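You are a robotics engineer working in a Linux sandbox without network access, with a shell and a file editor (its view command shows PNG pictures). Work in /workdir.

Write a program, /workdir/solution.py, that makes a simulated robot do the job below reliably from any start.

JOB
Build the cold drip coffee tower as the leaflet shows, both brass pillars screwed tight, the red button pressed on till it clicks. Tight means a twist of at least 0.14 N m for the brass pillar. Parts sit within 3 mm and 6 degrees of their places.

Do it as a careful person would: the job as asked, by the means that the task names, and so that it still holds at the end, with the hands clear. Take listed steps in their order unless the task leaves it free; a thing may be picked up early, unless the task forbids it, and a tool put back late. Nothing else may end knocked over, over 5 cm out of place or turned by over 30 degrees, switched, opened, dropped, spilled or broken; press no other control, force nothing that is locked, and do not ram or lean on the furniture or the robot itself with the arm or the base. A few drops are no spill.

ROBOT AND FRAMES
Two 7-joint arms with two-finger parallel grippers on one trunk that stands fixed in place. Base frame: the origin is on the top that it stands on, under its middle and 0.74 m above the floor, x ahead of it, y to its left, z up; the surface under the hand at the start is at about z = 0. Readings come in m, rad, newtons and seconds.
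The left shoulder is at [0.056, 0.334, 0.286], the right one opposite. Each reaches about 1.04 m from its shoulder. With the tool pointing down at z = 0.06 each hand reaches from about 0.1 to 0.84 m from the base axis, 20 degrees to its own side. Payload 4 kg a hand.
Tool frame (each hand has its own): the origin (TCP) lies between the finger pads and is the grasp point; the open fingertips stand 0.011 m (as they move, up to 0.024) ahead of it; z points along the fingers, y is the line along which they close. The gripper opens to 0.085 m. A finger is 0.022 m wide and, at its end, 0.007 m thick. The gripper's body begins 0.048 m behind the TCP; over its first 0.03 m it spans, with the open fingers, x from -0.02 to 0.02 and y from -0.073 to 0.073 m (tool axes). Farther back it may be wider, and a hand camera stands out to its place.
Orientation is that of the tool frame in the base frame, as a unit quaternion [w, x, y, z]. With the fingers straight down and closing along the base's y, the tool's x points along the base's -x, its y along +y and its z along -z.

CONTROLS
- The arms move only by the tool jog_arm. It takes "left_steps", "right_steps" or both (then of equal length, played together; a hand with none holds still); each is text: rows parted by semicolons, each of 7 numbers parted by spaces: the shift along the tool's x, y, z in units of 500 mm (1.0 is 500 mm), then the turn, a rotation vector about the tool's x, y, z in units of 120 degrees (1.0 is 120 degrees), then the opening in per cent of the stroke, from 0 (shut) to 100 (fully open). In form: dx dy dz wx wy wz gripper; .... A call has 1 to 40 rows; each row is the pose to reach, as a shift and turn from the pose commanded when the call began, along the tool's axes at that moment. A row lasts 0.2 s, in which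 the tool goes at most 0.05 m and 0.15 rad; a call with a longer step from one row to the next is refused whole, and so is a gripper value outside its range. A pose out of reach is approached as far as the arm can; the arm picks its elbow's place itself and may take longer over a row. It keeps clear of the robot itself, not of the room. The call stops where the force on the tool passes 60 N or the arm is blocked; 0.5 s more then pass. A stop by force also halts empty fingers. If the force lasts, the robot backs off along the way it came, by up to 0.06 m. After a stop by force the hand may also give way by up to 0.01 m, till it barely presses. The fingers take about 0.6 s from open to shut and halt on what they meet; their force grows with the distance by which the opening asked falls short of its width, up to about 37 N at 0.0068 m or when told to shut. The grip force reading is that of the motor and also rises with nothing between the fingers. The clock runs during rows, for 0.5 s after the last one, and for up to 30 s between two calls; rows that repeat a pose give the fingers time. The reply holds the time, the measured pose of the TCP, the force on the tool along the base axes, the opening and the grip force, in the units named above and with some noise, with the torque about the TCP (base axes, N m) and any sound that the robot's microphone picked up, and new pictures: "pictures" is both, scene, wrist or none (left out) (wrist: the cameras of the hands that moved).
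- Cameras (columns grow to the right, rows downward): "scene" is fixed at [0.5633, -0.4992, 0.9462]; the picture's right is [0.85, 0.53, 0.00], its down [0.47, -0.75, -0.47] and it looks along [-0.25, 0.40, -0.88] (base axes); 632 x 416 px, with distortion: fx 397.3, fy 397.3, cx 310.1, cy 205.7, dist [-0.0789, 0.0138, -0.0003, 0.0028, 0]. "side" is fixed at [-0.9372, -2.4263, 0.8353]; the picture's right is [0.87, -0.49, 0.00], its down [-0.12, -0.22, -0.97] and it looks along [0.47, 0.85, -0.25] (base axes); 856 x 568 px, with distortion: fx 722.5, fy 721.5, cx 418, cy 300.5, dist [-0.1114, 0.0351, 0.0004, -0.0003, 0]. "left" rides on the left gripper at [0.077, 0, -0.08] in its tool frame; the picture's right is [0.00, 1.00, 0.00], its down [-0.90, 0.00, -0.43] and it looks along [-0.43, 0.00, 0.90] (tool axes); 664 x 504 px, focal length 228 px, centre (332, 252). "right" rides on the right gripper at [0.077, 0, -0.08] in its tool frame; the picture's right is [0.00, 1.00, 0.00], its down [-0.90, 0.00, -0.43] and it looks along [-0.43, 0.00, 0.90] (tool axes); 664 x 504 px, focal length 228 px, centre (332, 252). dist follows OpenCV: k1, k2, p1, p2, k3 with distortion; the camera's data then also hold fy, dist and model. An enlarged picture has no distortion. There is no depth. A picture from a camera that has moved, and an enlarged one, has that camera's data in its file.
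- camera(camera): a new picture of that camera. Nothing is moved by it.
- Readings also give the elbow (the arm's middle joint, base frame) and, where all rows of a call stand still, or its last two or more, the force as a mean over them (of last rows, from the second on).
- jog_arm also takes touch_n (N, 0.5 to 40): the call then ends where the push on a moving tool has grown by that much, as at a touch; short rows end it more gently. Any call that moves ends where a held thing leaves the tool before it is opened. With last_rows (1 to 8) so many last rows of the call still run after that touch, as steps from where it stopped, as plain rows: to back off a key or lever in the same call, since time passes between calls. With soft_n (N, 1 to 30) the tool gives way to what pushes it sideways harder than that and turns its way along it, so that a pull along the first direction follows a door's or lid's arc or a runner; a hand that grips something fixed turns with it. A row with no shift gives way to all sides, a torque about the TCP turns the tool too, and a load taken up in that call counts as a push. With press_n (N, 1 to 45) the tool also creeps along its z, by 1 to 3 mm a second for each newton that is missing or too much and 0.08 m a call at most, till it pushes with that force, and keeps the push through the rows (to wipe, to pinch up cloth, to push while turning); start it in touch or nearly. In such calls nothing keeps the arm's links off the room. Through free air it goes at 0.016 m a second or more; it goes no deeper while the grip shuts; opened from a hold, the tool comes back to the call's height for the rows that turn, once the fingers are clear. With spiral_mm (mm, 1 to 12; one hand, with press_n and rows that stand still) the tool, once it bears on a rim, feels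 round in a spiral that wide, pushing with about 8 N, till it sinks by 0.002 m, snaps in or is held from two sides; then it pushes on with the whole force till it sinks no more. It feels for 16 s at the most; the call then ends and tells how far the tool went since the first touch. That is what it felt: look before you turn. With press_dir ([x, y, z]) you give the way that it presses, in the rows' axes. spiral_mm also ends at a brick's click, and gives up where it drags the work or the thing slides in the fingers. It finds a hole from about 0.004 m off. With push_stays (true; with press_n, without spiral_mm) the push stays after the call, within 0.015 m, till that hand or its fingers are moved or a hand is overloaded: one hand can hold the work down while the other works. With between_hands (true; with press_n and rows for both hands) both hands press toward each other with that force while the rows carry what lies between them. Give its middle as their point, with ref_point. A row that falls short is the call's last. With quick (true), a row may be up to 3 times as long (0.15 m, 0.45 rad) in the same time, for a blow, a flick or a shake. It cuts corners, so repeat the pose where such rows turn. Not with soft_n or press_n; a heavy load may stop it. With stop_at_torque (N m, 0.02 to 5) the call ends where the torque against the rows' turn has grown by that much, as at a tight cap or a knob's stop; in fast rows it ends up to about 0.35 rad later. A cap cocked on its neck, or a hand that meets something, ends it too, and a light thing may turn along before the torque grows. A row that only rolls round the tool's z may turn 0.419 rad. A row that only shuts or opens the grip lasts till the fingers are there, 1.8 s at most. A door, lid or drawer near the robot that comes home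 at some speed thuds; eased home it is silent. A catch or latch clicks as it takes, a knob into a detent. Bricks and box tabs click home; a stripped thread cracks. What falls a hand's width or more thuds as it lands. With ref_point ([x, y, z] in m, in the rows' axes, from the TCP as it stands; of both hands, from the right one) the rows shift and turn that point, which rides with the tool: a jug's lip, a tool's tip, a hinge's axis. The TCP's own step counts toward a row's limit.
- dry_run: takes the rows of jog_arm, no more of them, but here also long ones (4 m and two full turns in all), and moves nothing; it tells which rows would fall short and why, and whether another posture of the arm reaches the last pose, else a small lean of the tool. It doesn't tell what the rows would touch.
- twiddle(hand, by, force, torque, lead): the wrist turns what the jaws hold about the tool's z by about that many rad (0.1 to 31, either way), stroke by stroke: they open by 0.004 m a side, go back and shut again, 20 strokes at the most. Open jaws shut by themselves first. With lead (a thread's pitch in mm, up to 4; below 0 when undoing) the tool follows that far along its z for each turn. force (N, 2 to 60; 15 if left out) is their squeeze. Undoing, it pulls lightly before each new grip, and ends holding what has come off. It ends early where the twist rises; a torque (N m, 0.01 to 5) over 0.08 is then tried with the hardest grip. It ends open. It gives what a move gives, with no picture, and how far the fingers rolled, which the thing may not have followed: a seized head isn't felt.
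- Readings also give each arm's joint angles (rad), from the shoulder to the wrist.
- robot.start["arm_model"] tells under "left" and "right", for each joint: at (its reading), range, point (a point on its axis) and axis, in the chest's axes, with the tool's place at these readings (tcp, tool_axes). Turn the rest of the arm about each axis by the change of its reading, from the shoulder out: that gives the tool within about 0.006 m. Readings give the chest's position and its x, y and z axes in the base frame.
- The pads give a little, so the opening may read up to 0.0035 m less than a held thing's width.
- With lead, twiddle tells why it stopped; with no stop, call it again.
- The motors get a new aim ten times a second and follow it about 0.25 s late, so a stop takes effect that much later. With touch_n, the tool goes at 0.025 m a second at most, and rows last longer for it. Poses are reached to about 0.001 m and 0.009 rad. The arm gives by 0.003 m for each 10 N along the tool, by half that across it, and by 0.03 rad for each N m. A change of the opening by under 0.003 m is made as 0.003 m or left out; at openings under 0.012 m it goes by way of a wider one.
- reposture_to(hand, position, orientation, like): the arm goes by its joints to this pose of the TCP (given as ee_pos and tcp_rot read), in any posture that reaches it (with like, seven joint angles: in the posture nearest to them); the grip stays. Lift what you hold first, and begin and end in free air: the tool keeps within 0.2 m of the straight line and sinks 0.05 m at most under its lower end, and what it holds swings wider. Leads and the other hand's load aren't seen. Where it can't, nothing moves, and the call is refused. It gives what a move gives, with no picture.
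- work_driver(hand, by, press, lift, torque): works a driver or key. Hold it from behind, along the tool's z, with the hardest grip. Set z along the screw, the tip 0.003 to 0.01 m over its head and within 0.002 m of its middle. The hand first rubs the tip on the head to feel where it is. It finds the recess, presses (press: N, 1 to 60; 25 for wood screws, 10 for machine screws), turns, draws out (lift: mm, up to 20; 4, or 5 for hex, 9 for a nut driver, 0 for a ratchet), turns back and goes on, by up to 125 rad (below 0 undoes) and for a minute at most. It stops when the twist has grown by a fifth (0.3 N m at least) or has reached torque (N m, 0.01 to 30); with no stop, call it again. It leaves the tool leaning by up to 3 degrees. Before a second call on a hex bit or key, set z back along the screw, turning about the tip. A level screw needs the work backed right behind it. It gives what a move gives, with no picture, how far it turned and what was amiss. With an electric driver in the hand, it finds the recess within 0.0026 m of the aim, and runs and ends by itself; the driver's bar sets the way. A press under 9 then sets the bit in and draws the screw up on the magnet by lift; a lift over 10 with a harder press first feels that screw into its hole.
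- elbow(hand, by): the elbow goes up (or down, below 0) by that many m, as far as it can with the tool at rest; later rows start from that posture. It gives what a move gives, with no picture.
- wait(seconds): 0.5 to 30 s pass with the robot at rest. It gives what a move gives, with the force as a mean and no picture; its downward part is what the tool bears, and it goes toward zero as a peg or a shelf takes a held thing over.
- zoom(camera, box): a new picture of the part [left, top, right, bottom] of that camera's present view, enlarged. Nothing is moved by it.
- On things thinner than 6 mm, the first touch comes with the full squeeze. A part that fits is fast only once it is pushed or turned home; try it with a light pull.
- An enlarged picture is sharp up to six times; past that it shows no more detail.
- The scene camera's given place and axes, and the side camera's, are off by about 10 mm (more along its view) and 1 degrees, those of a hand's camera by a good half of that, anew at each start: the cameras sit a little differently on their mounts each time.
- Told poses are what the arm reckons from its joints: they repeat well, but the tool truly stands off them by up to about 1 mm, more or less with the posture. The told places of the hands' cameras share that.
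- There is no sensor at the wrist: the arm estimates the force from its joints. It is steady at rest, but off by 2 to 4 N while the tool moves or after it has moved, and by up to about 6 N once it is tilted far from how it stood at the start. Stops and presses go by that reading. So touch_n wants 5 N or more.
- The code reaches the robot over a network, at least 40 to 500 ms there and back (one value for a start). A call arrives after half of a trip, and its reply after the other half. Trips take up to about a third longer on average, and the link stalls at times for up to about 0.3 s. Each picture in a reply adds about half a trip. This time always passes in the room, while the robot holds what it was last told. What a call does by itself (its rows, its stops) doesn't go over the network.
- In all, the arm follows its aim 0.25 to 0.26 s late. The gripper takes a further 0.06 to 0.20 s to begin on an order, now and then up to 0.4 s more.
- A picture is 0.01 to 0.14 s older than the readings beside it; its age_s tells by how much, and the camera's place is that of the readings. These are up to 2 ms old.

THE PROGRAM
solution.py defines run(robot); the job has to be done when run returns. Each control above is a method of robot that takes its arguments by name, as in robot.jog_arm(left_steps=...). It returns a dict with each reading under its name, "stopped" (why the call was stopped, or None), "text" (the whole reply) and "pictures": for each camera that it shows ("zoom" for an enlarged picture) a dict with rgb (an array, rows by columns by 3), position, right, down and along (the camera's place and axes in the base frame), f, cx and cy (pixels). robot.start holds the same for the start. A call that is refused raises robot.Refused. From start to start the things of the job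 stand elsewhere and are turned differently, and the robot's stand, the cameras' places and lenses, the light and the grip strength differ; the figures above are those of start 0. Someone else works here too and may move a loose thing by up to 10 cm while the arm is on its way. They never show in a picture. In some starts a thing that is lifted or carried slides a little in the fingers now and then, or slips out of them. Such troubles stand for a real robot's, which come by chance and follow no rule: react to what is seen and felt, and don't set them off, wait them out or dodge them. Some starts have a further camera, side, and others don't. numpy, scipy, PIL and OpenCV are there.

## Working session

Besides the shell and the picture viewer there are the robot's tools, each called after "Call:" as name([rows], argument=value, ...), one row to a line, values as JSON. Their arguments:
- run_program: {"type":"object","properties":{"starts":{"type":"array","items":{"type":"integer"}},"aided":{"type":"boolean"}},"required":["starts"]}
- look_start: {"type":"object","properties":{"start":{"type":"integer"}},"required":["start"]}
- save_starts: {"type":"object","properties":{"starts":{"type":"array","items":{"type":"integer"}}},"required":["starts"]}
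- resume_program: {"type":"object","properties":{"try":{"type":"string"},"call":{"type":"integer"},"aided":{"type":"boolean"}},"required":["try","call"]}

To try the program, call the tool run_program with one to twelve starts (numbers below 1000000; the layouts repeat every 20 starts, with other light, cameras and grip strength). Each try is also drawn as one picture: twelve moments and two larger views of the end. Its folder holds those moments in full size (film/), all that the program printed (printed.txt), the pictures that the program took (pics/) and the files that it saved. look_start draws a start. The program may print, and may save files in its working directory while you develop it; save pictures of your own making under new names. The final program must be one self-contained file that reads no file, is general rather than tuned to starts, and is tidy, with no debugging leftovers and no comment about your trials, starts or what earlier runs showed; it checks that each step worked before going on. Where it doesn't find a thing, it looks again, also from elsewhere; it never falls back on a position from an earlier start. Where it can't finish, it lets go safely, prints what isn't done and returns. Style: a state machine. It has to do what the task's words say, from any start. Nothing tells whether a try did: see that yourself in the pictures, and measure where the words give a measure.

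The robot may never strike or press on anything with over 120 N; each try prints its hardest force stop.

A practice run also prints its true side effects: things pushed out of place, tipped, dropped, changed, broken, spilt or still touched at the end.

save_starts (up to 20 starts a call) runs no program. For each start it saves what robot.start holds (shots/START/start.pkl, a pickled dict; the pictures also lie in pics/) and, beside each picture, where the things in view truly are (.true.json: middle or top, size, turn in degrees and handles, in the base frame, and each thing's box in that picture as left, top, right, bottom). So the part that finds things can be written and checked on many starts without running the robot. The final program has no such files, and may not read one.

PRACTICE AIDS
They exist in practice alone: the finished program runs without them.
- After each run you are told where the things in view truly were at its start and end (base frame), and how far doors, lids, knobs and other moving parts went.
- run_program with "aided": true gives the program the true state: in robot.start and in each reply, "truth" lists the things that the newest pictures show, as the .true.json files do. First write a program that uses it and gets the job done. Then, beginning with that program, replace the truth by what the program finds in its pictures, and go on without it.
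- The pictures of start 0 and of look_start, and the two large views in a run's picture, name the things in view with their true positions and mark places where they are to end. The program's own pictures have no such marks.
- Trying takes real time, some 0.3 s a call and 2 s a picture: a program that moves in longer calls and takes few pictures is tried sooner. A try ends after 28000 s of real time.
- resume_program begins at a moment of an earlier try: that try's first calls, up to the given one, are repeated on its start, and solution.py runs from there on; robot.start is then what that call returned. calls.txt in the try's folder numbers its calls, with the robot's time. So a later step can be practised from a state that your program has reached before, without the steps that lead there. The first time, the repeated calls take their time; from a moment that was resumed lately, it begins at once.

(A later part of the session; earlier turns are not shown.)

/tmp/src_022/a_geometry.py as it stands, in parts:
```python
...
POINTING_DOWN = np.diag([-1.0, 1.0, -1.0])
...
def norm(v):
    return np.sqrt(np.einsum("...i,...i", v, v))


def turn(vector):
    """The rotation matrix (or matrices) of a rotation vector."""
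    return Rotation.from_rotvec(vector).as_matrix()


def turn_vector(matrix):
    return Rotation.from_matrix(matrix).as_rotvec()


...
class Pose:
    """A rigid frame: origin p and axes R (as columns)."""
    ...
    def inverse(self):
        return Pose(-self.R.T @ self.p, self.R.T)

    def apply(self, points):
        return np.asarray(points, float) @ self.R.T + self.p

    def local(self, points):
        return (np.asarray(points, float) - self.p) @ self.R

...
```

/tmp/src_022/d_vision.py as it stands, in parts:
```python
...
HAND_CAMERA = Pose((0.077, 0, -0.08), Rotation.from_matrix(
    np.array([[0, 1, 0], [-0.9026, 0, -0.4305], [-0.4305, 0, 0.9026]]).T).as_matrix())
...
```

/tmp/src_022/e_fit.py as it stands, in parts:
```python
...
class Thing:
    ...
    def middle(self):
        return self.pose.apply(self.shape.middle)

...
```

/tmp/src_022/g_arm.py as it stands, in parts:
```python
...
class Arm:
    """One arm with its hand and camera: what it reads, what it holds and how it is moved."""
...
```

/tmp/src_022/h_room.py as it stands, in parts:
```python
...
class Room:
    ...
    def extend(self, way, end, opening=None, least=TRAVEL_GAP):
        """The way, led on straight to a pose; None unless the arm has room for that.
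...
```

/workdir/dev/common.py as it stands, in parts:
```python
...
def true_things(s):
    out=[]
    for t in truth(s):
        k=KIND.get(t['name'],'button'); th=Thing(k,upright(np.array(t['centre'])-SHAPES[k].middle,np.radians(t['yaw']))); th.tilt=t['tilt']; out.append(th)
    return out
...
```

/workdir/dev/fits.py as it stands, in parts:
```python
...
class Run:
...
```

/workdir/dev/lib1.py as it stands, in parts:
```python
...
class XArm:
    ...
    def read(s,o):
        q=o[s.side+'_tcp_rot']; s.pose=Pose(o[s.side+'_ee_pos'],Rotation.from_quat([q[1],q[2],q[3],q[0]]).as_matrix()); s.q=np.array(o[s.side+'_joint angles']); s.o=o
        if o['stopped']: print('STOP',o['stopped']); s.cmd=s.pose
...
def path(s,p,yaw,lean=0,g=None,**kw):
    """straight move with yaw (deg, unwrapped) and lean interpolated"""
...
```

View /workdir/dev/t.png

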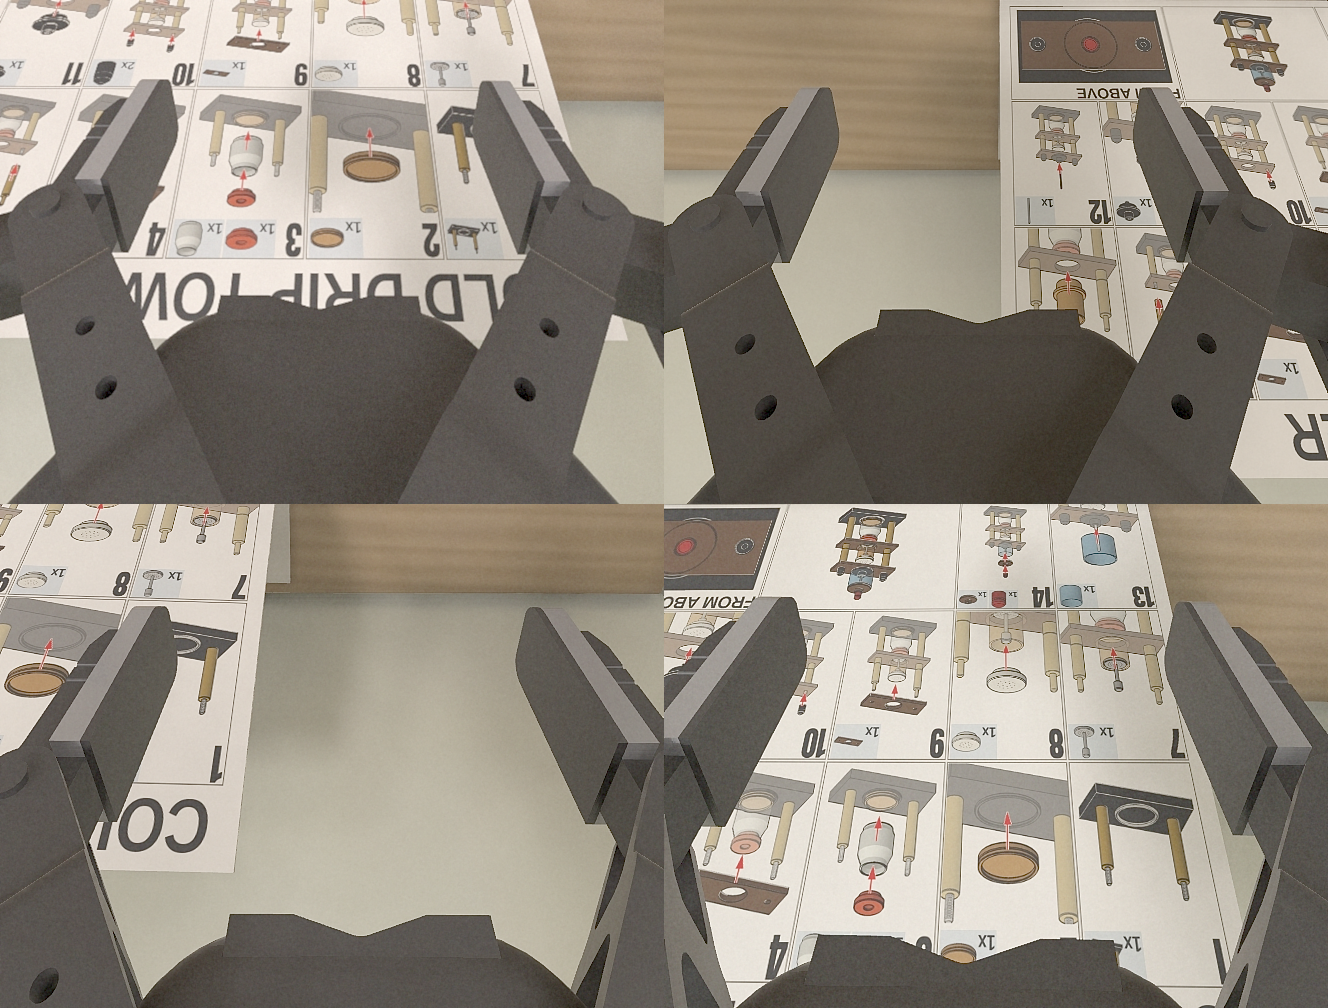

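```bash
cd /workdir && cat > /tmp/c3.py <<'E'
exec(open('/workdir/dev/fits.py').read())
for r in sorted(glob.glob('/workdir/runs/022_*')):
    R=Run(os.path.basename(r))
    for h,i in(('right',0),('left',2)):
        out=[]
        idx=[j for j,c in enumerate(R.pics) if c[2]['camera']==h]
        for j in (idx[0],idx[1],idx[5],idx[-1]):
            s=R.pics[j][3]
            w,x,y,z=s[h+'_tcp_rot']; P=Pose(s[h+'_ee_pos'],Rotation.from_quat([x,y,z,w]).as_matrix())
            p=list(s['pictures'].values())[0]; out.append(P.local(p['position'])*1000)
        print(r[-7:],h,*np.round(out,1))
E
python3 /tmp/c3.py
```

```text
Traceback (most recent call last):
  File "/tmp/c3.py", line 9, in <module>
    w,x,y,z=s[h+'_tcp_rot']; P=Pose(s[h+'_ee_pos'],Rotation.from_quat([x,y,z,w]).as_matrix())
            ~^^^^^^^^^^^^^^
KeyError: 'right_tcp_rot'
```

```bash
cd /workdir && cat > /tmp/c3.py <<'E'
exec(open('/workdir/dev/fits.py').read())
R=Run('022_start64'); print(R.pics[0][3].keys(), R.pics[0][3]['text']); print(R.pics[1][3]['text'])
for r in sorted(glob.glob('/workdir/runs/022_*')):
    R=Run(os.path.basename(r))
    for h in('right','left'):
        out=[]; last=None
        for n,name,k,o in R.calls:
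            if isinstance(o,str): continue
            if h+'_tcp_rot' in o:
                w,x,y,z=o[h+'_tcp_rot']; last=Pose(o[h+'_ee_pos'],Rotation.from_quat([x,y,z,w]).as_matrix())
            if name in('zoom','camera') and k['camera']==h: out.append(last.local(list(o['pictures'].values())[0]['position'])*1000)
            if name=='start': out.append(last.local(o['pictures'][h]['position'])*1000)
        out=np.array(out); print(r[-7:],h,*np.round(out[:3],1),'median',np.round(np.median(out,0),1),'sd',np.round(out.std(0),2))
E
python3 /tmp/c3.py
```

```text
dict_keys(['stopped', 'text', 'taken', 'pictures']) taken
2.00 times; it has an f, cx and cy of its own
start61 right [ 76.5   0.9 -80. ] [ 76.4   0.9 -79.9] [ 76.5   0.9 -79.9] median [ 77.1   0.6 -79.8] sd [0.65 0.57 0.26]
start61 left [ 76.1  -0.3 -80. ] [ 76.   -0.4 -80. ] [ 76.   -0.4 -80. ] median [ 77.1  -0.5 -80. ] sd [1.01 0.91 0.29]
start62 right [ 76.8   1.  -79.8] [ 76.9   1.1 -79.9] [ 76.9   1.1 -79.8] median [ 77.1  -0.5 -79.8] sd [0.62 0.65 0.21]
start62 left [ 75.8  -0.3 -80.3] [ 75.8  -0.3 -80.3] [ 75.8  -0.3 -80.3] median [ 76.7   0.2 -80. ] sd [0.8  1.11 0.27]
start63 right [ 76.9   1.  -79.9] [ 77.1   1.  -80. ] [ 77.1   0.9 -80. ] median [ 76.1  -0.  -79.8] sd [0.58 0.57 0.27]
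start63 left [ 75.4   0.1 -79.9] [ 75.3   0.1 -79.9] [ 75.3   0.1 -79.9] median [ 77.2  -0.5 -80.2] sd [0.89 1.16 0.27]
start64 right [ 77.3   0.5 -79.9] [ 77.3   0.6 -80. ] [ 77.3   0.5 -79.9] median [ 77.1   0.3 -79.9] sd [0.52 0.45 0.3 ]
start64 left [ 74.7   0.5 -76.6] [ 74.7   0.5 -76.5] [ 74.7   0.5 -76.6] median [ 75.7   0.  -76.8] sd [0.66 0.66 0.28]
start65 right [ 76.4  -1.1 -78.3] [ 76.6  -1.3 -78.2] [ 76.6  -1.3 -78.3] median [ 76.2   0.2 -78.3] sd [0.74 0.71 0.33]
start65 left [ 77.9   0.7 -79.9] [ 77.9   0.7 -79.8] [ 77.9   0.7 -79.8] median [ 77.   -1.  -80.1] sd [0.71 1.   0.24]
start66 right [ 75.9   0.  -80. ] [ 75.8  -0.3 -79.9] [ 75.9  -0.2 -80. ] median [ 77.1  -0.3 -79.9] sd [0.76 0.62 0.28]
start66 left [ 77.4  -1.4 -79.9] [ 77.4  -1.4 -80. ] [ 77.4  -1.4 -79.9] median [ 77.1   0.3 -80. ] sd [0.9  0.93 0.35]
start67 right [ 76.7   0.9 -80.1] [ 76.7   0.7 -80.2] [ 76.7   0.7 -80.2] median [ 76.4  -0.3 -79.8] sd [0.6  0.67 0.35]
start67 left [ 75.7  -0.6 -80.2] [ 75.7  -0.6 -80.2] [ 75.7  -0.6 -80.2] median [ 76.4  -0.6 -80. ] sd [0.81 1.07 0.36]
start73 right [ 76.7  -0.9 -79.8] [ 76.6  -1.  -79.7] [ 76.6  -1.  -79.7] median [ 76.5   0.1 -79.9] sd [0.61 0.69 0.27]
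start73 left [ 77.9  -0.2 -80. ] [ 77.9  -0.3 -80. ] [ 77.9  -0.2 -80. ] median [ 76.8  -0.  -80. ] sd [0.74 0.95 0.3 ]
start75 right [ 77.    1.2 -79.6] [ 77.    1.1 -79.6] [ 77.    1.1 -79.6] median [ 77.8   0.4 -79.8] sd [0.52 0.61 0.23]
start75 left [ 75.3   0.2 -80.1] [ 75.4   0.2 -80.1] [ 75.4   0.2 -80.1] median [ 76.   -1.  -80.2] sd [0.67 0.71 0.24]
start77 right [ 76.5  -0.5 -80.1] [ 76.5  -0.6 -80. ] [ 76.6  -0.7 -80. ] median [ 77.    0.2 -80. ] sd [0.64 0.6  0.24]
start77 left [ 77.8  -0.1 -80.2] [ 77.9  -0.1 -80.2] [ 77.9  -0.1 -80.2] median [ 76.6   0.6 -80. ] sd [0.68 0.76 0.35]
```

```bash
cd /workdir && cat > /tmp/c4.py <<'E'
exec(open('/workdir/dev/fits.py').read())
def pairs(R,h):
    out=[]
    for n,name,k,o in R.calls:
        if isinstance(o,str): continue
        if h+'_tcp_rot' in o:
            w,x,y,z=o[h+'_tcp_rot']; last=Pose(o[h+'_ee_pos'],Rotation.from_quat([x,y,z,w]).as_matrix()); q=o[h+'_joint angles']
        if name in('zoom','camera') and k['camera']==h:
            p=list(o['pictures'].values())[0]
            out.append((n,last,Pose(p['position'],Rotation.from_matrix(np.array([p['right'],p['down'],p['along']]).T).as_matrix()),q))
    return out
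if __name__=='__main__':
  for r in sorted(glob.glob('/workdir/runs/022_*')):
    R=Run(os.path.basename(r))
    for h in('right','left'):
        P=pairs(R,h)
        A=np.concatenate([np.hstack([t.R,np.eye(3)]) for _,t,c,q in P]); b=np.concatenate([c.p-t.p for _,t,c,q in P])
        x=np.linalg.lstsq(A,b,rcond=None)[0]; res=(b-A@x).reshape(-1,3)
        rot=np.degrees([turn_vector((t*HAND_CAMERA).R.T@c.R) for _,t,c,q in P])
        print(r[-7:],h,'mount',np.round(x[:3]*1000,1),'base offset',np.round(x[3:]*1000,1),'res',np.round(res.std(0)*1000,2),'rot',np.round(rot.mean(0),2),np.round(rot.std(0),2))
  R=Run('022_start62')
  for n,t,c,q in pairs(R,'left')[::3]: print(n,np.round(t.p*1000),round(np.degrees(Pose(R=t.R@POINTING_DOWN).yaw)),np.round((c.p-(t*HAND_CAMERA).p)*1000,1),np.round(q,1))
E
python3 /tmp/c4.py
```

```text
start61 right mount [ 76.9   0.  -79.7] base offset [0.4 0.8 0.2] res [0.29 0.3  0.23] rot [ 0.03 -0.01 -0.03] [0.1  0.07 0.08]
start61 left mount [ 76.9   0.  -79.6] base offset [ 1.2 -0.7  0.5] res [0.23 0.28 0.27] rot [-0.01  0.01 -0.02] [0.09 0.05 0.05]
start62 right mount [ 76.9   0.1 -79.8] base offset [0.3 0.8 0. ] res [0.27 0.23 0.21] rot [ 0.03 -0.01 -0.04] [0.09 0.09 0.07]
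start62 left mount [ 77.   -0.1 -79.7] base offset [ 1.2 -0.6  0.4] res [0.27 0.24 0.24] rot [ 0.04  0.01 -0.03] [0.09 0.09 0.06]
start63 right mount [ 76.9   0.1 -80. ] base offset [-0.2  1.  -0.1] res [0.24 0.26 0.23] rot [ 0.02  0.04 -0.  ] [0.1  0.07 0.06]
start63 left mount [ 76.9   0.  -79.9] base offset [1.5 0.1 0.3] res [0.25 0.25 0.26] rot [ 0.    0.02 -0.02] [0.06 0.09 0.1 ]
start64 right mount [ 76.9   0.  -79.6] base offset [-0.3  0.5  0.3] res [0.26 0.3  0.29] rot [ 0.02  0.04 -0.02] [0.11 0.1  0.08]
start64 left mount [ 75.3  -0.  -76.5] base offset [0.8 0.4 0.2] res [0.22 0.24 0.26] rot [-0.01  0.01 -0.06] [0.08 0.08 0.08]
start65 right mount [ 76.1  -0.1 -78.4] base offset [-0.4 -0.9 -0.1] res [0.32 0.31 0.31] rot [ 0.03  0.05 -0.06] [0.09 0.08 0.06]
start65 left mount [ 77.   -0.  -79.6] base offset [-1.1  0.6  0.5] res [0.27 0.17 0.23] rot [-0.01  0.06 -0.03] [0.09 0.1  0.06]
start66 right mount [ 77.    0.  -79.6] base offset [ 0.9 -0.3  0.2] res [0.26 0.28 0.27] rot [-0.01 -0.01  0.01] [0.07 0.08 0.08]
start66 left mount [ 76.9  -0.1 -79.9] base offset [-0.4 -1.2  0.2] res [0.25 0.31 0.26] rot [ 0.04 -0.01  0.01] [0.09 0.06 0.07]
start67 right mount [ 76.9  -0.  -80. ] base offset [ 0.2  0.9 -0.1] res [0.3  0.25 0.32] rot [-0.03 -0.02  0.05] [0.06 0.09 0.06]
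start67 left mount [ 77.   -0.1 -79.4] base offset [ 1.2 -0.4  0.7] res [0.27 0.25 0.35] rot [ 0.   -0.02  0.04] [0.07 0.06 0.06]
start73 right mount [ 76.9  -0.  -79.9] base offset [ 0.3 -0.8  0. ] res [0.27 0.28 0.25] rot [ 0.02  0.02 -0.01] [0.06 0.07 0.07]
start73 left mount [ 76.8   0.1 -80. ] base offset [-1.2 -0.2  0. ] res [0.2  0.23 0.3 ] rot [ 0.02  0.   -0.03] [0.06 0.06 0.06]
start75 right mount [ 77.    0.1 -79.6] base offset [-0.2  0.9  0.3] res [0.23 0.25 0.2 ] rot [ 0.   -0.03  0.01] [0.07 0.06 0.07]
start75 left mount [ 76.8  -0.  -80.1] base offset [ 1.4  0.1 -0. ] res [0.19 0.18 0.27] rot [ 0.04  0.02 -0.  ] [0.04 0.05 0.05]
start77 right mount [ 76.9   0.  -80. ] base offset [ 0.3 -0.7 -0. ] res [0.31 0.31 0.25] rot [ 0.02 -0.05  0.04] [0.12 0.09 0.07]
start77 left mount [ 76.9  -0.1 -79.7] base offset [-1.  -0.3  0.4] res [0.23 0.24 0.35] rot [-0.02 -0.01  0.03] [0.11 0.09 0.06]
4 [434. 327. 293.] 0 [ 1.2 -0.3  0.3] [-0.9  0.7 -1.6  1.7  0.7  1.5  2.4]
22 [442. 157. 310.] 15 [ 1.  -0.5 -0.2] [-0.1  0.4 -0.7  1.4  0.2  1.5  2.3]
27 [211. 241. 309.] 70 [ 1.5 -0.3 -0. ] [-0.5 -0.4 -0.5  2.1 -0.3  1.4  2. ]
33 [368. 210. 193.] 70 [ 1.  -0.6  0.1] [-0.3  0.3 -0.8  2.   0.3  0.9  1.3]
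81 [250. 271. 184.] -105 [ 0.8 -0.8  0.3] [-0.7  0.1 -0.5  2.4 -0.4  0.9 -0.8]
116 [250. 271. 184.] -105 [ 0.7 -0.8  0.3] [-0.7  0.1 -0.5  2.4 -0.4  0.9 -0.8]
153 [342. 197. 155.] -130 [ 0.8 -0.4  0.2] [ 0.   0.3 -0.5  2.1  0.2  0.8 -1.5]
161 [343. 197. 103.] -130 [ 1.3 -1.   0. ] [ 0.1  0.4 -0.4  2.2  0.3  0.6 -1.6]
165 [ 74.  72. 211.] 160 [ 1.8 -0.2 -0.6] [ 0.5  0.1 -1.   2.2  0.1  0.9 -1.2]
181 [341. 252. 155.] 90 [ 0.6 -0.9  0.6] [-0.4  0.3 -0.9  2.2  0.4  0.8  0.9]
189 [342. 251. 102.] 90 [ 1.2 -0.7 -0.1] [-0.3  0.4 -0.8  2.3  0.5  0.6  0.7]
193 [257. 112. 285.] 80 [ 1.9 -0.8  0.2] [-0.3  0.1 -1.2  1.9  0.1  1.2  0.9]
225 [249. 271. 185.] -105 [ 1.2 -0.8  0. ] [-0.5  0.1 -0.3  2.4 -0.4  1.  -0.8]
258 [249. 271. 185.] -105 [ 1.2 -0.8  0. ] [-0.5  0.1 -0.3  2.4 -0.4  1.  -0.8]
287 [334. 372. 156.] -89 [ 1.3 -0.9 -0.1] [-0.4  0.2 -0.2  2.2  0.1  0.7 -1.5]
295 [335. 371.  73.] -88 [ 1.3 -1.  -0.1] [-0.3  0.4 -0.2  2.4  0.2  0.4 -1.7]
299 [160.  -7. 256.] -178 [ 1.1 -1.  -0.1] [ 0.5  0.3 -1.   1.8  0.3  1.2 -1.6]
311 [187.  50. 231.] -179 [ 1.2 -0.6 -0.1] [ 0.3  0.2 -1.   2.   0.2  1.  -1.4]
318 [273. 252.  68.] 30 [ 1.2 -0.2  0.3] [-0.6  1.1 -1.6  2.4  1.2  1.2  1. ]
326 [164. 101. 259.] 60 [ 1.1 -0.4 -0.3] [-0.5  0.5 -2.   2.1  0.4  1.1  0.5]
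337 [132.  50. 250.] 60 [ 1.2 -0.4  0.2] [-0.2  0.3 -1.7  2.1  0.3  1.   0.5]
350 [205. 366.  68.] 140 [ 1.  -0.6  0.4] [-2.4 -0.7 -2.3  2.4 -0.2  0.7  1. ]
358 [287.  84. 269.] 40 [ 1.4 -0.4  0.5] [-1.4 -0.3 -2.5  1.9  0.4  1.2  1.2]
370 [239.  46. 252.] 40 [ 1.  -0.4  0.1] [-1.3 -0.4 -2.5  1.8  0.3  1.2  1.1]
417 [249. 270. 238.] -105 [ 0.9 -0.6 -0.1] [-2.   0.2 -1.9  2.2 -0.2  1.1 -1.1]
433 [ 135. -215.  155.] -160 [ 1.1 -0.7  0.5] [-1.6 -0.7 -2.6  1.4 -0.5  1.2 -1.3]
443 [132.  42. 330.] -170 [ 1.4 -0.8 -0.1] [-1.3 -0.  -2.4  1.8 -0.1  1.4 -1.2]
448 [192.  50. 246.] -170 [ 1.2 -0.7 -0.1] [-1.5 -0.2 -2.3  1.9 -0.3  1.2 -0.9]
491 [250. 271. 286.] -105 [ 1.1 -0.8  0.2] [-2.2  0.2 -2.1  2.1 -0.2  1.3 -1.2]
```

```bash
cd /workdir && cat > /tmp/c5.py <<'E'
exec(open('/tmp/c4.py').read().split("if __name__")[0])
# things' measured place minus truth, against d = told camera - told tool x mount
for r in sorted(glob.glob('/workdir/runs/022_*')):
    R=Run(os.path.basename(r)); st=int(r.split('start')[1]); T=[t for t in true_things(st) if t.tilt==0]
    D={}
    for h in('right','left'):
        P=pairs(R,h); A=np.concatenate([np.hstack([t.R,np.eye(3)]) for _,t,c,q in P]); b=np.concatenate([c.p-t.p for _,t,c,q in P]); x=np.linalg.lstsq(A,b,rcond=None)[0]
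        for n,t,c,q in P: D[n]=(h,c.p-t.apply(x[:3]))
    E={'right':[],'left':[]}
    for f in R.fits:
        if f['who']!='measure_part': continue
        out=_T(f['out']); n=R.pics[f['views'][0][0]][0]; h,d=D[n]
        c=[t for t in T if t.kind==out.kind and norm((t.middle-out.middle)[:2])<.004]
        if c: E[h].append(np.r_[(out.middle-c[0].middle)[:2],d[:2]]*1000)
    for h in E:
        e=np.array(E[h])
        if len(e)>2: print(r[-7:],h,len(e),'seen-true',e[:,:2].mean(0).round(2),'sd',e[:,:2].std(0).round(2),'d',e[:,2:].mean(0).round(2))
E
python3 /tmp/c5.py
```

```text
start62 right 8 seen-true [0.76 1.16] sd [0.47 0.65] d [0.19 0.64]
start62 left 5 seen-true [ 2.19 -1.46] sd [0.73 0.68] d [ 1.22 -0.5 ]
start63 right 6 seen-true [0.41 0.59] sd [0.35 0.69] d [-0.12  1.01]
start63 left 6 seen-true [1.41 0.25] sd [0.22 0.11] d [1.43 0.21]
start64 right 8 seen-true [-0.31  0.89] sd [0.24 0.42] d [-0.49  0.56]
start64 left 7 seen-true [0.96 0.78] sd [0.56 0.95] d [0.77 0.5 ]
start65 right 6 seen-true [-0.26 -1.75] sd [0.88 0.82] d [-0.55 -0.78]
start65 left 7 seen-true [-0.77 -0.  ] sd [0.2  0.29] d [-1.18  0.74]
start66 right 7 seen-true [ 1.05 -0.34] sd [0.34 0.52] d [ 0.76 -0.21]
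start66 left 6 seen-true [ 0.24 -1.05] sd [0.16 0.23] d [-0.42 -1.36]
start67 right 8 seen-true [0.22 1.16] sd [0.4 0.2] d [0.07 0.91]
start67 left 6 seen-true [ 1.54 -0.65] sd [0.43 0.2 ] d [ 1.1  -0.52]
start73 right 8 seen-true [ 0.46 -0.91] sd [0.34 0.29] d [ 0.15 -0.89]
start73 left 5 seen-true [-1.31 -0.81] sd [0.47 0.91] d [-1.26 -0.2 ]
start77 right 7 seen-true [-0.04 -0.23] sd [0.36 0.36] d [ 0.11 -0.65]
start77 left 7 seen-true [-1.35 -0.32] sd [0.38 0.39] d [-1.07 -0.34]
```

```bash
cd /workdir && cat > /tmp/c6.py <<'E'
exec(open('/tmp/c4.py').read().split("if __name__")[0])
# commanded displacement against that of the told tool and of the told camera, between pictures
for r in sorted(glob.glob('/workdir/runs/022_*'))[:5]:
    R=Run(os.path.basename(r))
    for h in('right','left'):
        cmd=None; rows=[]; ok=False; seg=0
        for n,name,k,o in R.calls:
            if isinstance(o,str): continue
            if h+'_tcp_rot' in o:
                w,x,y,z=o[h+'_tcp_rot']; last=Pose(o[h+'_ee_pos'],Rotation.from_quat([x,y,z,w]).as_matrix())
            if name=='start': cmd=last
            if name=='jog_arm' and h+'_steps' in k:
                a=np.array(k[h+'_steps'].split(';')[-1].split(),float); cmd=cmd*Pose(a[:3]*.5,turn(a[3:6]*np.radians(120)))
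                if o['stopped'] or 'press_n' in k or norm(cmd.p-last.p)>.006: cmd=last; seg+=1
            if name in('twiddle','elbow') and k['hand']==h: cmd=last; seg+=1
            if name in('zoom','camera') and k['camera']==h:
                p=list(o['pictures'].values())[0]; c=Pose(p['position'],Rotation.from_matrix(np.array([p['right'],p['down'],p['along']]).T).as_matrix())*HAND_CAMERA.inverse()
                rows.append((seg,cmd,last,c))
        d=[]
        for a,b in zip(rows,rows[1:]):
            if a[0]==b[0] and .002<norm(a[1].p-b[1].p)<.12 and norm(a[1].R-b[1].R).sum()<.1: d.append([(b[i].p-a[i].p)-(b[1].p-a[1].p) for i in(2,3)]+[np.degrees(turn_vector(a[i].R.T@b[i].R)-turn_vector(a[1].R.T@b[1].R))/1000 for i in (2,3)])
        d=np.array(d)*1000; print(r[-7:],h,len(d),'tool-cmd',d[:,0].std(0).round(2),'cam-cmd',d[:,1].std(0).round(2),'cam-tool',(d[:,1]-d[:,0]).std(0).round(2),'rot',d[:,2].std(0).round(2),d[:,3].std(0).round(2))
E
python3 /tmp/c6.py
```

```text
start61 right 2 tool-cmd [0.05 0.11 0.39] cam-cmd [0.16 0.17 0.27] cam-tool [0.21 0.05 0.12] rot [0.33 0.12 0.05] [0.23 0.06 0.05]
start61 left 2 tool-cmd [0.39 0.01 0.29] cam-cmd [0.6  0.19 0.21] cam-tool [0.21 0.18 0.51] rot [0.01 0.02 0.01] [0.05 0.01 0.02]
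start62 right 32 tool-cmd [0.59 0.46 0.38] cam-cmd [0.49 0.44 0.3 ] cam-tool [0.34 0.38 0.28] rot [0.17 0.25 0.18] [0.14 0.2  0.16]
start62 left 18 tool-cmd [0.42 0.56 0.45] cam-cmd [0.38 0.5  0.27] cam-tool [0.29 0.42 0.39] rot [0.17 0.13 0.16] [0.16 0.12 0.15]
start63 right 33 tool-cmd [0.47 0.36 0.54] cam-cmd [0.44 0.38 0.41] cam-tool [0.31 0.33 0.42] rot [0.18 0.15 0.22] [0.16 0.14 0.22]
start63 left 24 tool-cmd [0.42 0.45 0.51] cam-cmd [0.28 0.41 0.47] cam-tool [0.3  0.36 0.3 ] rot [0.15 0.19 0.17] [0.15 0.17 0.19]
start64 right 34 tool-cmd [0.5  0.51 0.52] cam-cmd [0.4  0.43 0.44] cam-tool [0.38 0.35 0.4 ] rot [0.17 0.21 0.21] [0.13 0.19 0.19]
start64 left 23 tool-cmd [0.41 0.66 0.62] cam-cmd [0.39 0.5  0.6 ] cam-tool [0.22 0.48 0.41] rot [0.18 0.22 0.17] [0.14 0.19 0.15]
start65 right 31 tool-cmd [0.46 0.48 0.43] cam-cmd [0.48 0.41 0.51] cam-tool [0.35 0.37 0.38] rot [0.17 0.18 0.16] [0.17 0.18 0.14]
start65 left 23 tool-cmd [0.56 0.43 0.53] cam-cmd [0.47 0.37 0.42] cam-tool [0.37 0.3  0.29] rot [0.17 0.2  0.17] [0.15 0.18 0.17]
```

```bash
cd /workdir && cat > /tmp/c7.py <<'E'
exec(open('/tmp/c4.py').read().split("if __name__")[0])
X=[];Y=[]; X2=[];Y2=[]
for r in sorted(glob.glob('/workdir/runs/022_*')):
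    R=Run(os.path.basename(r)); st=int(r.split('start')[1]); T=[t for t in true_things(st) if t.tilt==0]
    D={}
    for h in('right','left'):
        P=pairs(R,h); A=np.concatenate([np.hstack([t.R,np.eye(3)]) for _,t,c,q in P]); b=np.concatenate([c.p-t.p for _,t,c,q in P]); x=np.linalg.lstsq(A,b,rcond=None)[0]
        for n,t,c,q in P: D[n]=(h,c.p-t.apply(x[:3]),t,c)
    G={}
    for f in R.fits:
        out=_T(f['out']); n=R.pics[f['views'][0][0]][0]; h,d,t,c=D[n]
        lever=np.cross(turn_vector(c.R@(t*HAND_CAMERA).R.T),out.middle-c.p)
        if f['who']=='track_tower': G.setdefault((h,out.kind,round(out.pose.p[2],1)),[]).append(np.r_[out.middle[:2],(d+lever)[:2]]*1000)
        if f['who']=='measure_part':
            c=[u for u in T if u.kind==out.kind and norm((u.middle-out.middle)[:2])<.004]
            if c: G.setdefault((h,'part'),[]).append(np.r_[(out.middle-c[0].middle)[:2],(d+lever)[:2]]*1000)
    for k,e in G.items():
        e=np.array(e)
        if len(e)>2 and e[:,:2].std(0).max()<1.2:
            e=e-e.mean(0); (X if k[1]=='part' else X2).extend(e[:,2:].ravel()); (Y if k[1]=='part' else Y2).extend(e[:,:2].ravel())
for x,y in((X,Y),(X2,Y2)):
    x,y=np.array(x),np.array(y); s=x@y/(x@x); print(len(x),'slope',s,'+-',np.std(y-s*x)/np.sqrt(x@x),'sd x',x.std(),'sd y',y.std(),'sd y-x',(y-x).std())
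E
python3 /tmp/c7.py
```

```text
214 slope 0.048775988597001205 +- 0.13888337804598566 sd x 0.2397210739667287 sd y 0.48717892493917175 sd y-x 0.5377764939359605
254 slope 0.0750691914127521 +- 0.05152129989753186 sd x 0.29523563711784506 sd y 0.24343324044373812 sd y-x 0.36515359747891263
```

```bash
cd /workdir
cat dev/sub.py; grep -h "  near " runs/022_*/log.txt | awk '{k=$3; sub(/\[.*/,"",k); print k,$2}' | sort | awk '{a[$1]=a[$1]" "$2} END{for(k in a) print k,a[k]}'; grep -n "View(" dev/*.py | cut -c1-150; sed -n 1,80p dev/mock.py
```

```text
def sub(f,*pairs):
    f=f if f[0]=='/' else '/workdir/'+f; s=open(f).read()
    for a,b in zip(pairs[::2],pairs[1::2]):
        assert s.count(a)==1,(f,s.count(a),a); s=s.replace(a,b)
    open(f,'w').write(s)
def between(f,a,b,new):
    f=f if f[0]=='/' else '/workdir/'+f; s=open(f).read(); i=s.index(a); j=s.index(b,i) if b else len(s); open(f,'w').write(s[:i]+new+s[j:])
stand  0.46 0.49 0.51 0.51 0.51 0.53 0.54 0.56
finial  0.76 0.78 0.80 0.81 0.81 0.82 0.83 0.83 0.83 0.84 0.84 0.84 0.86 0.86 0.87 0.87
coaster  0.02 0.29 0.80 0.82 0.82 0.82 0.83 0.83 0.83 0.83 0.84 0.84
pillar  0.62 0.63 0.65 0.67 0.67 0.67 0.70 0.71 0.71 0.71 0.72 0.74 0.75 0.75 0.75 0.79
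tank  0.60 0.63 0.71 0.73 0.74 0.76 0.77 0.82
lid  0.49 0.56 0.56 0.59 0.59 0.61 0.62 0.63 0.63 0.66 0.67 0.72
spreader  0.84 0.87 0.88 0.89 0.89 0.90 0.90 0.90
seat  0.01 0.41 0.68 0.69 0.73 0.74 0.76 0.78 0.79 0.80 0.80
ring  0.13 0.18 0.22
deck  0.60 0.66 0.73 0.74 0.74 0.74 0.75 0.75 0.75 0.75 0.75 0.75 0.75 0.75 0.75 0.76 0.76
chamber  0.64 0.66 0.66 0.66 0.69 0.70 0.71 0.74 0.75
filter  0.01 0.55 0.55 0.56 0.58 0.62 0.63 0.68 0.68 0.69
button  0.66 0.69 0.72 0.72 0.73 0.74 0.80 0.80
collar  0.00 0.76 0.83 0.84 0.85 0.86 0.87 0.87 0.88 0.89 0.90
carafe  0.00 0.01 0.02 0.05 0.08 0.09 0.10 0.11 0.12 0.12 0.14 0.16 0.21 0.23 0.24 0.25 0.26 0.48 0.50 0.51 0.52 0.54 0.54 0.55 0.59 0.60 0.63
dev/common.py:11:    if (d,side) not in _M: _M[d,side]=calibrate([View(pic(f'{d}/pics/000_{side}.png')),View(pic(f'{d}/cal_{side}.png'))])[0]
dev/common.py:37:        m=calibrate([View(pic(f'{d}/000_{side}.png')),View(pic(f'{d}/{z}_zoom.png'))])[0]
dev/common.py:38:        g=white_balance(View(pic(f'{d}/000_{side}.png'),m)); V+=[View(pic(f),m,gain=g,robot_blocks=COLS) for f in sorted(glob.glob(f'
dev/dims2.py:26:    V={'own':View(P['own'],mount_of(d,hs),W)}
dev/dims2.py:28:        V[w]=View(P[w],mount_of(d,os_),FULL_OPENING,1.,[T(w,hs).apply(b) for b in gripper_blocks(W)[:2]] if w=='side' and 0 else ())
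dev/fits.py:12:        p,side=s.picture(v[0]); w=View(p,gain=v[3]); w.camera=Pose(v[1],v[2]); f=cv2.imdecode(np.frombuffer(v[4],np.uint8),-1)/np.float
dev/side.py:6:    j=pic(f'{d}/{file or n+"_side"}.png'); v=View(j,mount_of(d,V)); T=tool(j,H)
dev/side.py:19:            t=time.time(); m,q=calibrate([View(pic(f'runs/{d}/pics/000_{s}.png')),View(pic(f'runs/{d}/cal_{s}.png'))]); print(d,s,mstr(
dev/t_base.py:7:    V={f[-6:-4]:View(pic(f),m) for f in sorted(glob.glob(d+'/right[0-5]?.png'))}; VV.append(V)
dev/t_base.py:12:    for i in '01234678': G.append([upright(c,np.radians(yaw)),[View(pic(f'{d}/{s}{i}a.png'),m)],leeway_of([.003,.003,.003],.01,.01)])
dev/t_col.py:10:        print(d,s,[wood([View(pic(f))])[0].round() for f in sorted(glob.glob(f'{d}/pics/0*_{s}.png'))])
dev/t_col.py:15:        p=pic(f'shots/{s}/pics/000_{side}.png'); m,q=calibrate([View(p)]); M[s,side]=(m.p,m.R,q); v=View(p,m); w,mat=wood([v])
dev/t_col.py:16:        p['rgb']=p['rgb']*([140,105,75]/w); v=View(p,m); S.setdefault('mat',[]).append((lambda r,g,b:[(r+g+b)/3,.9*(r-g),.6*(g-b)])(*n
dev/t_det.py:7:        v=View(pic(f),Pose(*r['mount']),gain=r['gain']); v.free=r['free'].astype(np.float32); V.append(v)
dev/t_he.py:8:    V={f[-6:-4]:View(pic(f),m) for f in sorted(glob.glob(d+'/right[0-5]?.png'))}
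dev/t_he.py:13:    for i in '01234678': G.append([upright(c,np.radians(yaw)),[View(pic(f'{d}/{s}{i}a.png'),m)],leeway_of([.003,.003,.003],.01,.01)]); 
dev/t_hold.py:2:d='runs/008_start0'; m=mount_of(d,'right'); V=[View(j,m,j['arms']['right']['w']) for j in map(pic,(d+'/rod_look.png',d+'/filter_look.p
dev/t_leaf.py:18:        m=calibrate([View(pic(f'{d}/000_{side}.png')),View(pic(f'{d}/{z}_zoom.png'))])[0]
dev/t_leaf.py:19:        V+=[View(pic(f),m) for f in sorted(glob.glob(f'{d}/0*_{side}.png'))]
dev/t_leaf.py:29:    V=[View(pic(f'shots/{k}/pics/000_{side}.png'),Pose(*M[k,side][:2])) for side in('right','left') for k in(s,s+20)]
dev/t_parts.py:8:        v=View(j,mount_of(d,cam),j['arms'][cam]['w']); 
"""kinematic mock: planning only"""
exec(open('/workdir/dev/common.py').read())
def _q(R): x,y,z,w=Rotation.from_matrix(R).as_quat(); return [w,x,y,z]
class Mock:
    class Refused(Exception): pass
    def __init__(s,start):
        s.start=start; chest=Pose(start['chest position'],np.transpose(start['chest axes']))
        s.ch={h:Chain(start['arm_model'][h],chest) for h in('left','right')}; s.q={h:np.array(start[h+'_joint angles']) for h in s.ch}; s.w={h:start[h+'_grip_width'] for h in s.ch}
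        s.P={h:Pose(start[h+'_ee_pos'],Rotation.from_quat(np.roll(start[h+'_tcp_rot'],-1)).as_matrix()) for h in s.ch}; s.rows=0; s.b=None
    def reply(s,text='',stopped=None):
        o=dict(text=text,stopped=stopped)
        for h in s.ch: o.update({h+'_ee_pos':s.P[h].p,h+'_tcp_rot':_q(s.P[h].R),h+'_joint angles':s.q[h],h+'_grip_width':s.w[h],h+'_wrist_force':[0,0,0]})
        return o
    def jog_arm(s,**k):
        h='left' if 'left_steps' in k else 'right'; R=np.array([r.split() for r in k[h+'_steps'].split(';')],float); s.rows+=len(R)
        assert len(R)<=40; d=np.diff(np.vstack([np.zeros(7),R]),axis=0); assert norm(d[:,:3]).max()*.5<=.0501,'long row'
        P=[s.P[h]*Pose(r[:3]*.5,turn(r[3:6]*np.radians(120))) for r in R]
        assert max(norm(turn_vector(a.R.T@b.R)) for a,b in zip([s.P[h]]+P,P))<=.1501,'long turn'
        Q=s.ch[h].follow(s.q[h],P)
        if Q is None or s.ch[h].margin(Q).min()<0: print('   MOCK: cannot follow',h,None if Q is None else Q[np.argmin(s.ch[h].margin(Q))]); return s.reply(stopped='mock')
        s.q[h],s.P[h]=Q[-1],P[-1]; w=R[-1,6]/100*FULL_OPENING; b=s.b
        s.w[h]=max(w,b.held_width(h))
        return {**s.reply(),'heard':'snap'}
    def twiddle(s,hand,**k): s.w[hand]=.028; return s.reply('twist torque',stopped='the twist at the wrist rose to the torque asked for')
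    def elbow(s,hand,by):
        Q=s.ch[hand].rising(s.q[hand]); z=s.ch[hand].forward(Q)[0][:,3,2]; s.q[hand]=Q[np.argmin(abs(z-z[0]-by))]; s.elbows=getattr(s,'elbows',0)+1; return s.reply()
def load_scene(b,S):
    T=lambda k,p,R:Thing(k,Pose(p,R)); s=b.scene; s.fixed=[T(*t) for t in S['fixed']]; s.loose=[T(*t) for t in S['loose']]; s.tower={k:T(*t) for k,t in S['tower'].items()}; s.low,s.high=np.array(S['low']),np.array(S['high']); [s.rest(t) for t in s.loose]
def mocked(run,n=None):
    S=list(pickle.load(open(f'/workdir/runs/{run}/snaps.pkl','rb')).values()); S=S[0] if n is None else [s for s in S if len(s['tower'])-1==n][0]
    C=[c[3] for c in pickle.load(open(f'/workdir/runs/{run}/calls.pkl','rb')) if c[0]<=S['call'] and isinstance(c[3],dict) and 'left_tcp_rot' in c[3]]
    m=Mock({**C[-1],'arm_model':S['arm_model']}); b=Builder(m); m.b=b; load_scene(b,S)
    b.calibrate=lambda:State.CHOOSE
    b.held_width=lambda h: b.plan.width if hasattr(b.plan,'width') and b.arm.side==h else GRIPS[b.step.kind].width*MM if b.step and b.arm.side==h and b.plan else 0
    return b
Arm.look=lambda *a,**k:None
Arm.lower=lambda s,height,step=.002,touch=7:bool(s.go(s.aim.lifted(height+(.004 if step==.002 else 0)-s.aim.p[2])))
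fit=lambda t,*a,**k:t
evidence=lambda *a,**k:1
Lookout.recheck=lambda *a:False
Lookout.track_tower=lambda *a:False
Lookout.measure_load=lambda *a,**k:None
Lookout.measure_mate=lambda s,arm,m:s.scene.tower[m.step].pose.apply(m.focus[0])
Lookout.inspect=lambda s,arm,p,w:(p,1)
Lookout.measure_part=lambda *a:None

def _logged(name):
    g=getattr(Builder,name)
    def f(b):
        t0=time.process_time(); o=g(b); dt=time.process_time()-t0
        if name in('approach','carry','set_down','recover','search') and globals().get('VERBOSE',1):
            print(f'  {name} {b.step.name} {b.arm.side} yaw {np.degrees(Pose(R=shortest_turn(b.arm.pose.axis,-UP)@b.arm.pose.R@POINTING_DOWN).yaw):.0f} lean {np.degrees(np.pi-b.arm.pose.tilt):.0f} -> {o.name} [{dt:.1f}s]')
        return o
    setattr(Builder,name,f)
for _s in State:
    if _s is not State.DONE: _logged(_s.name.lower())
```

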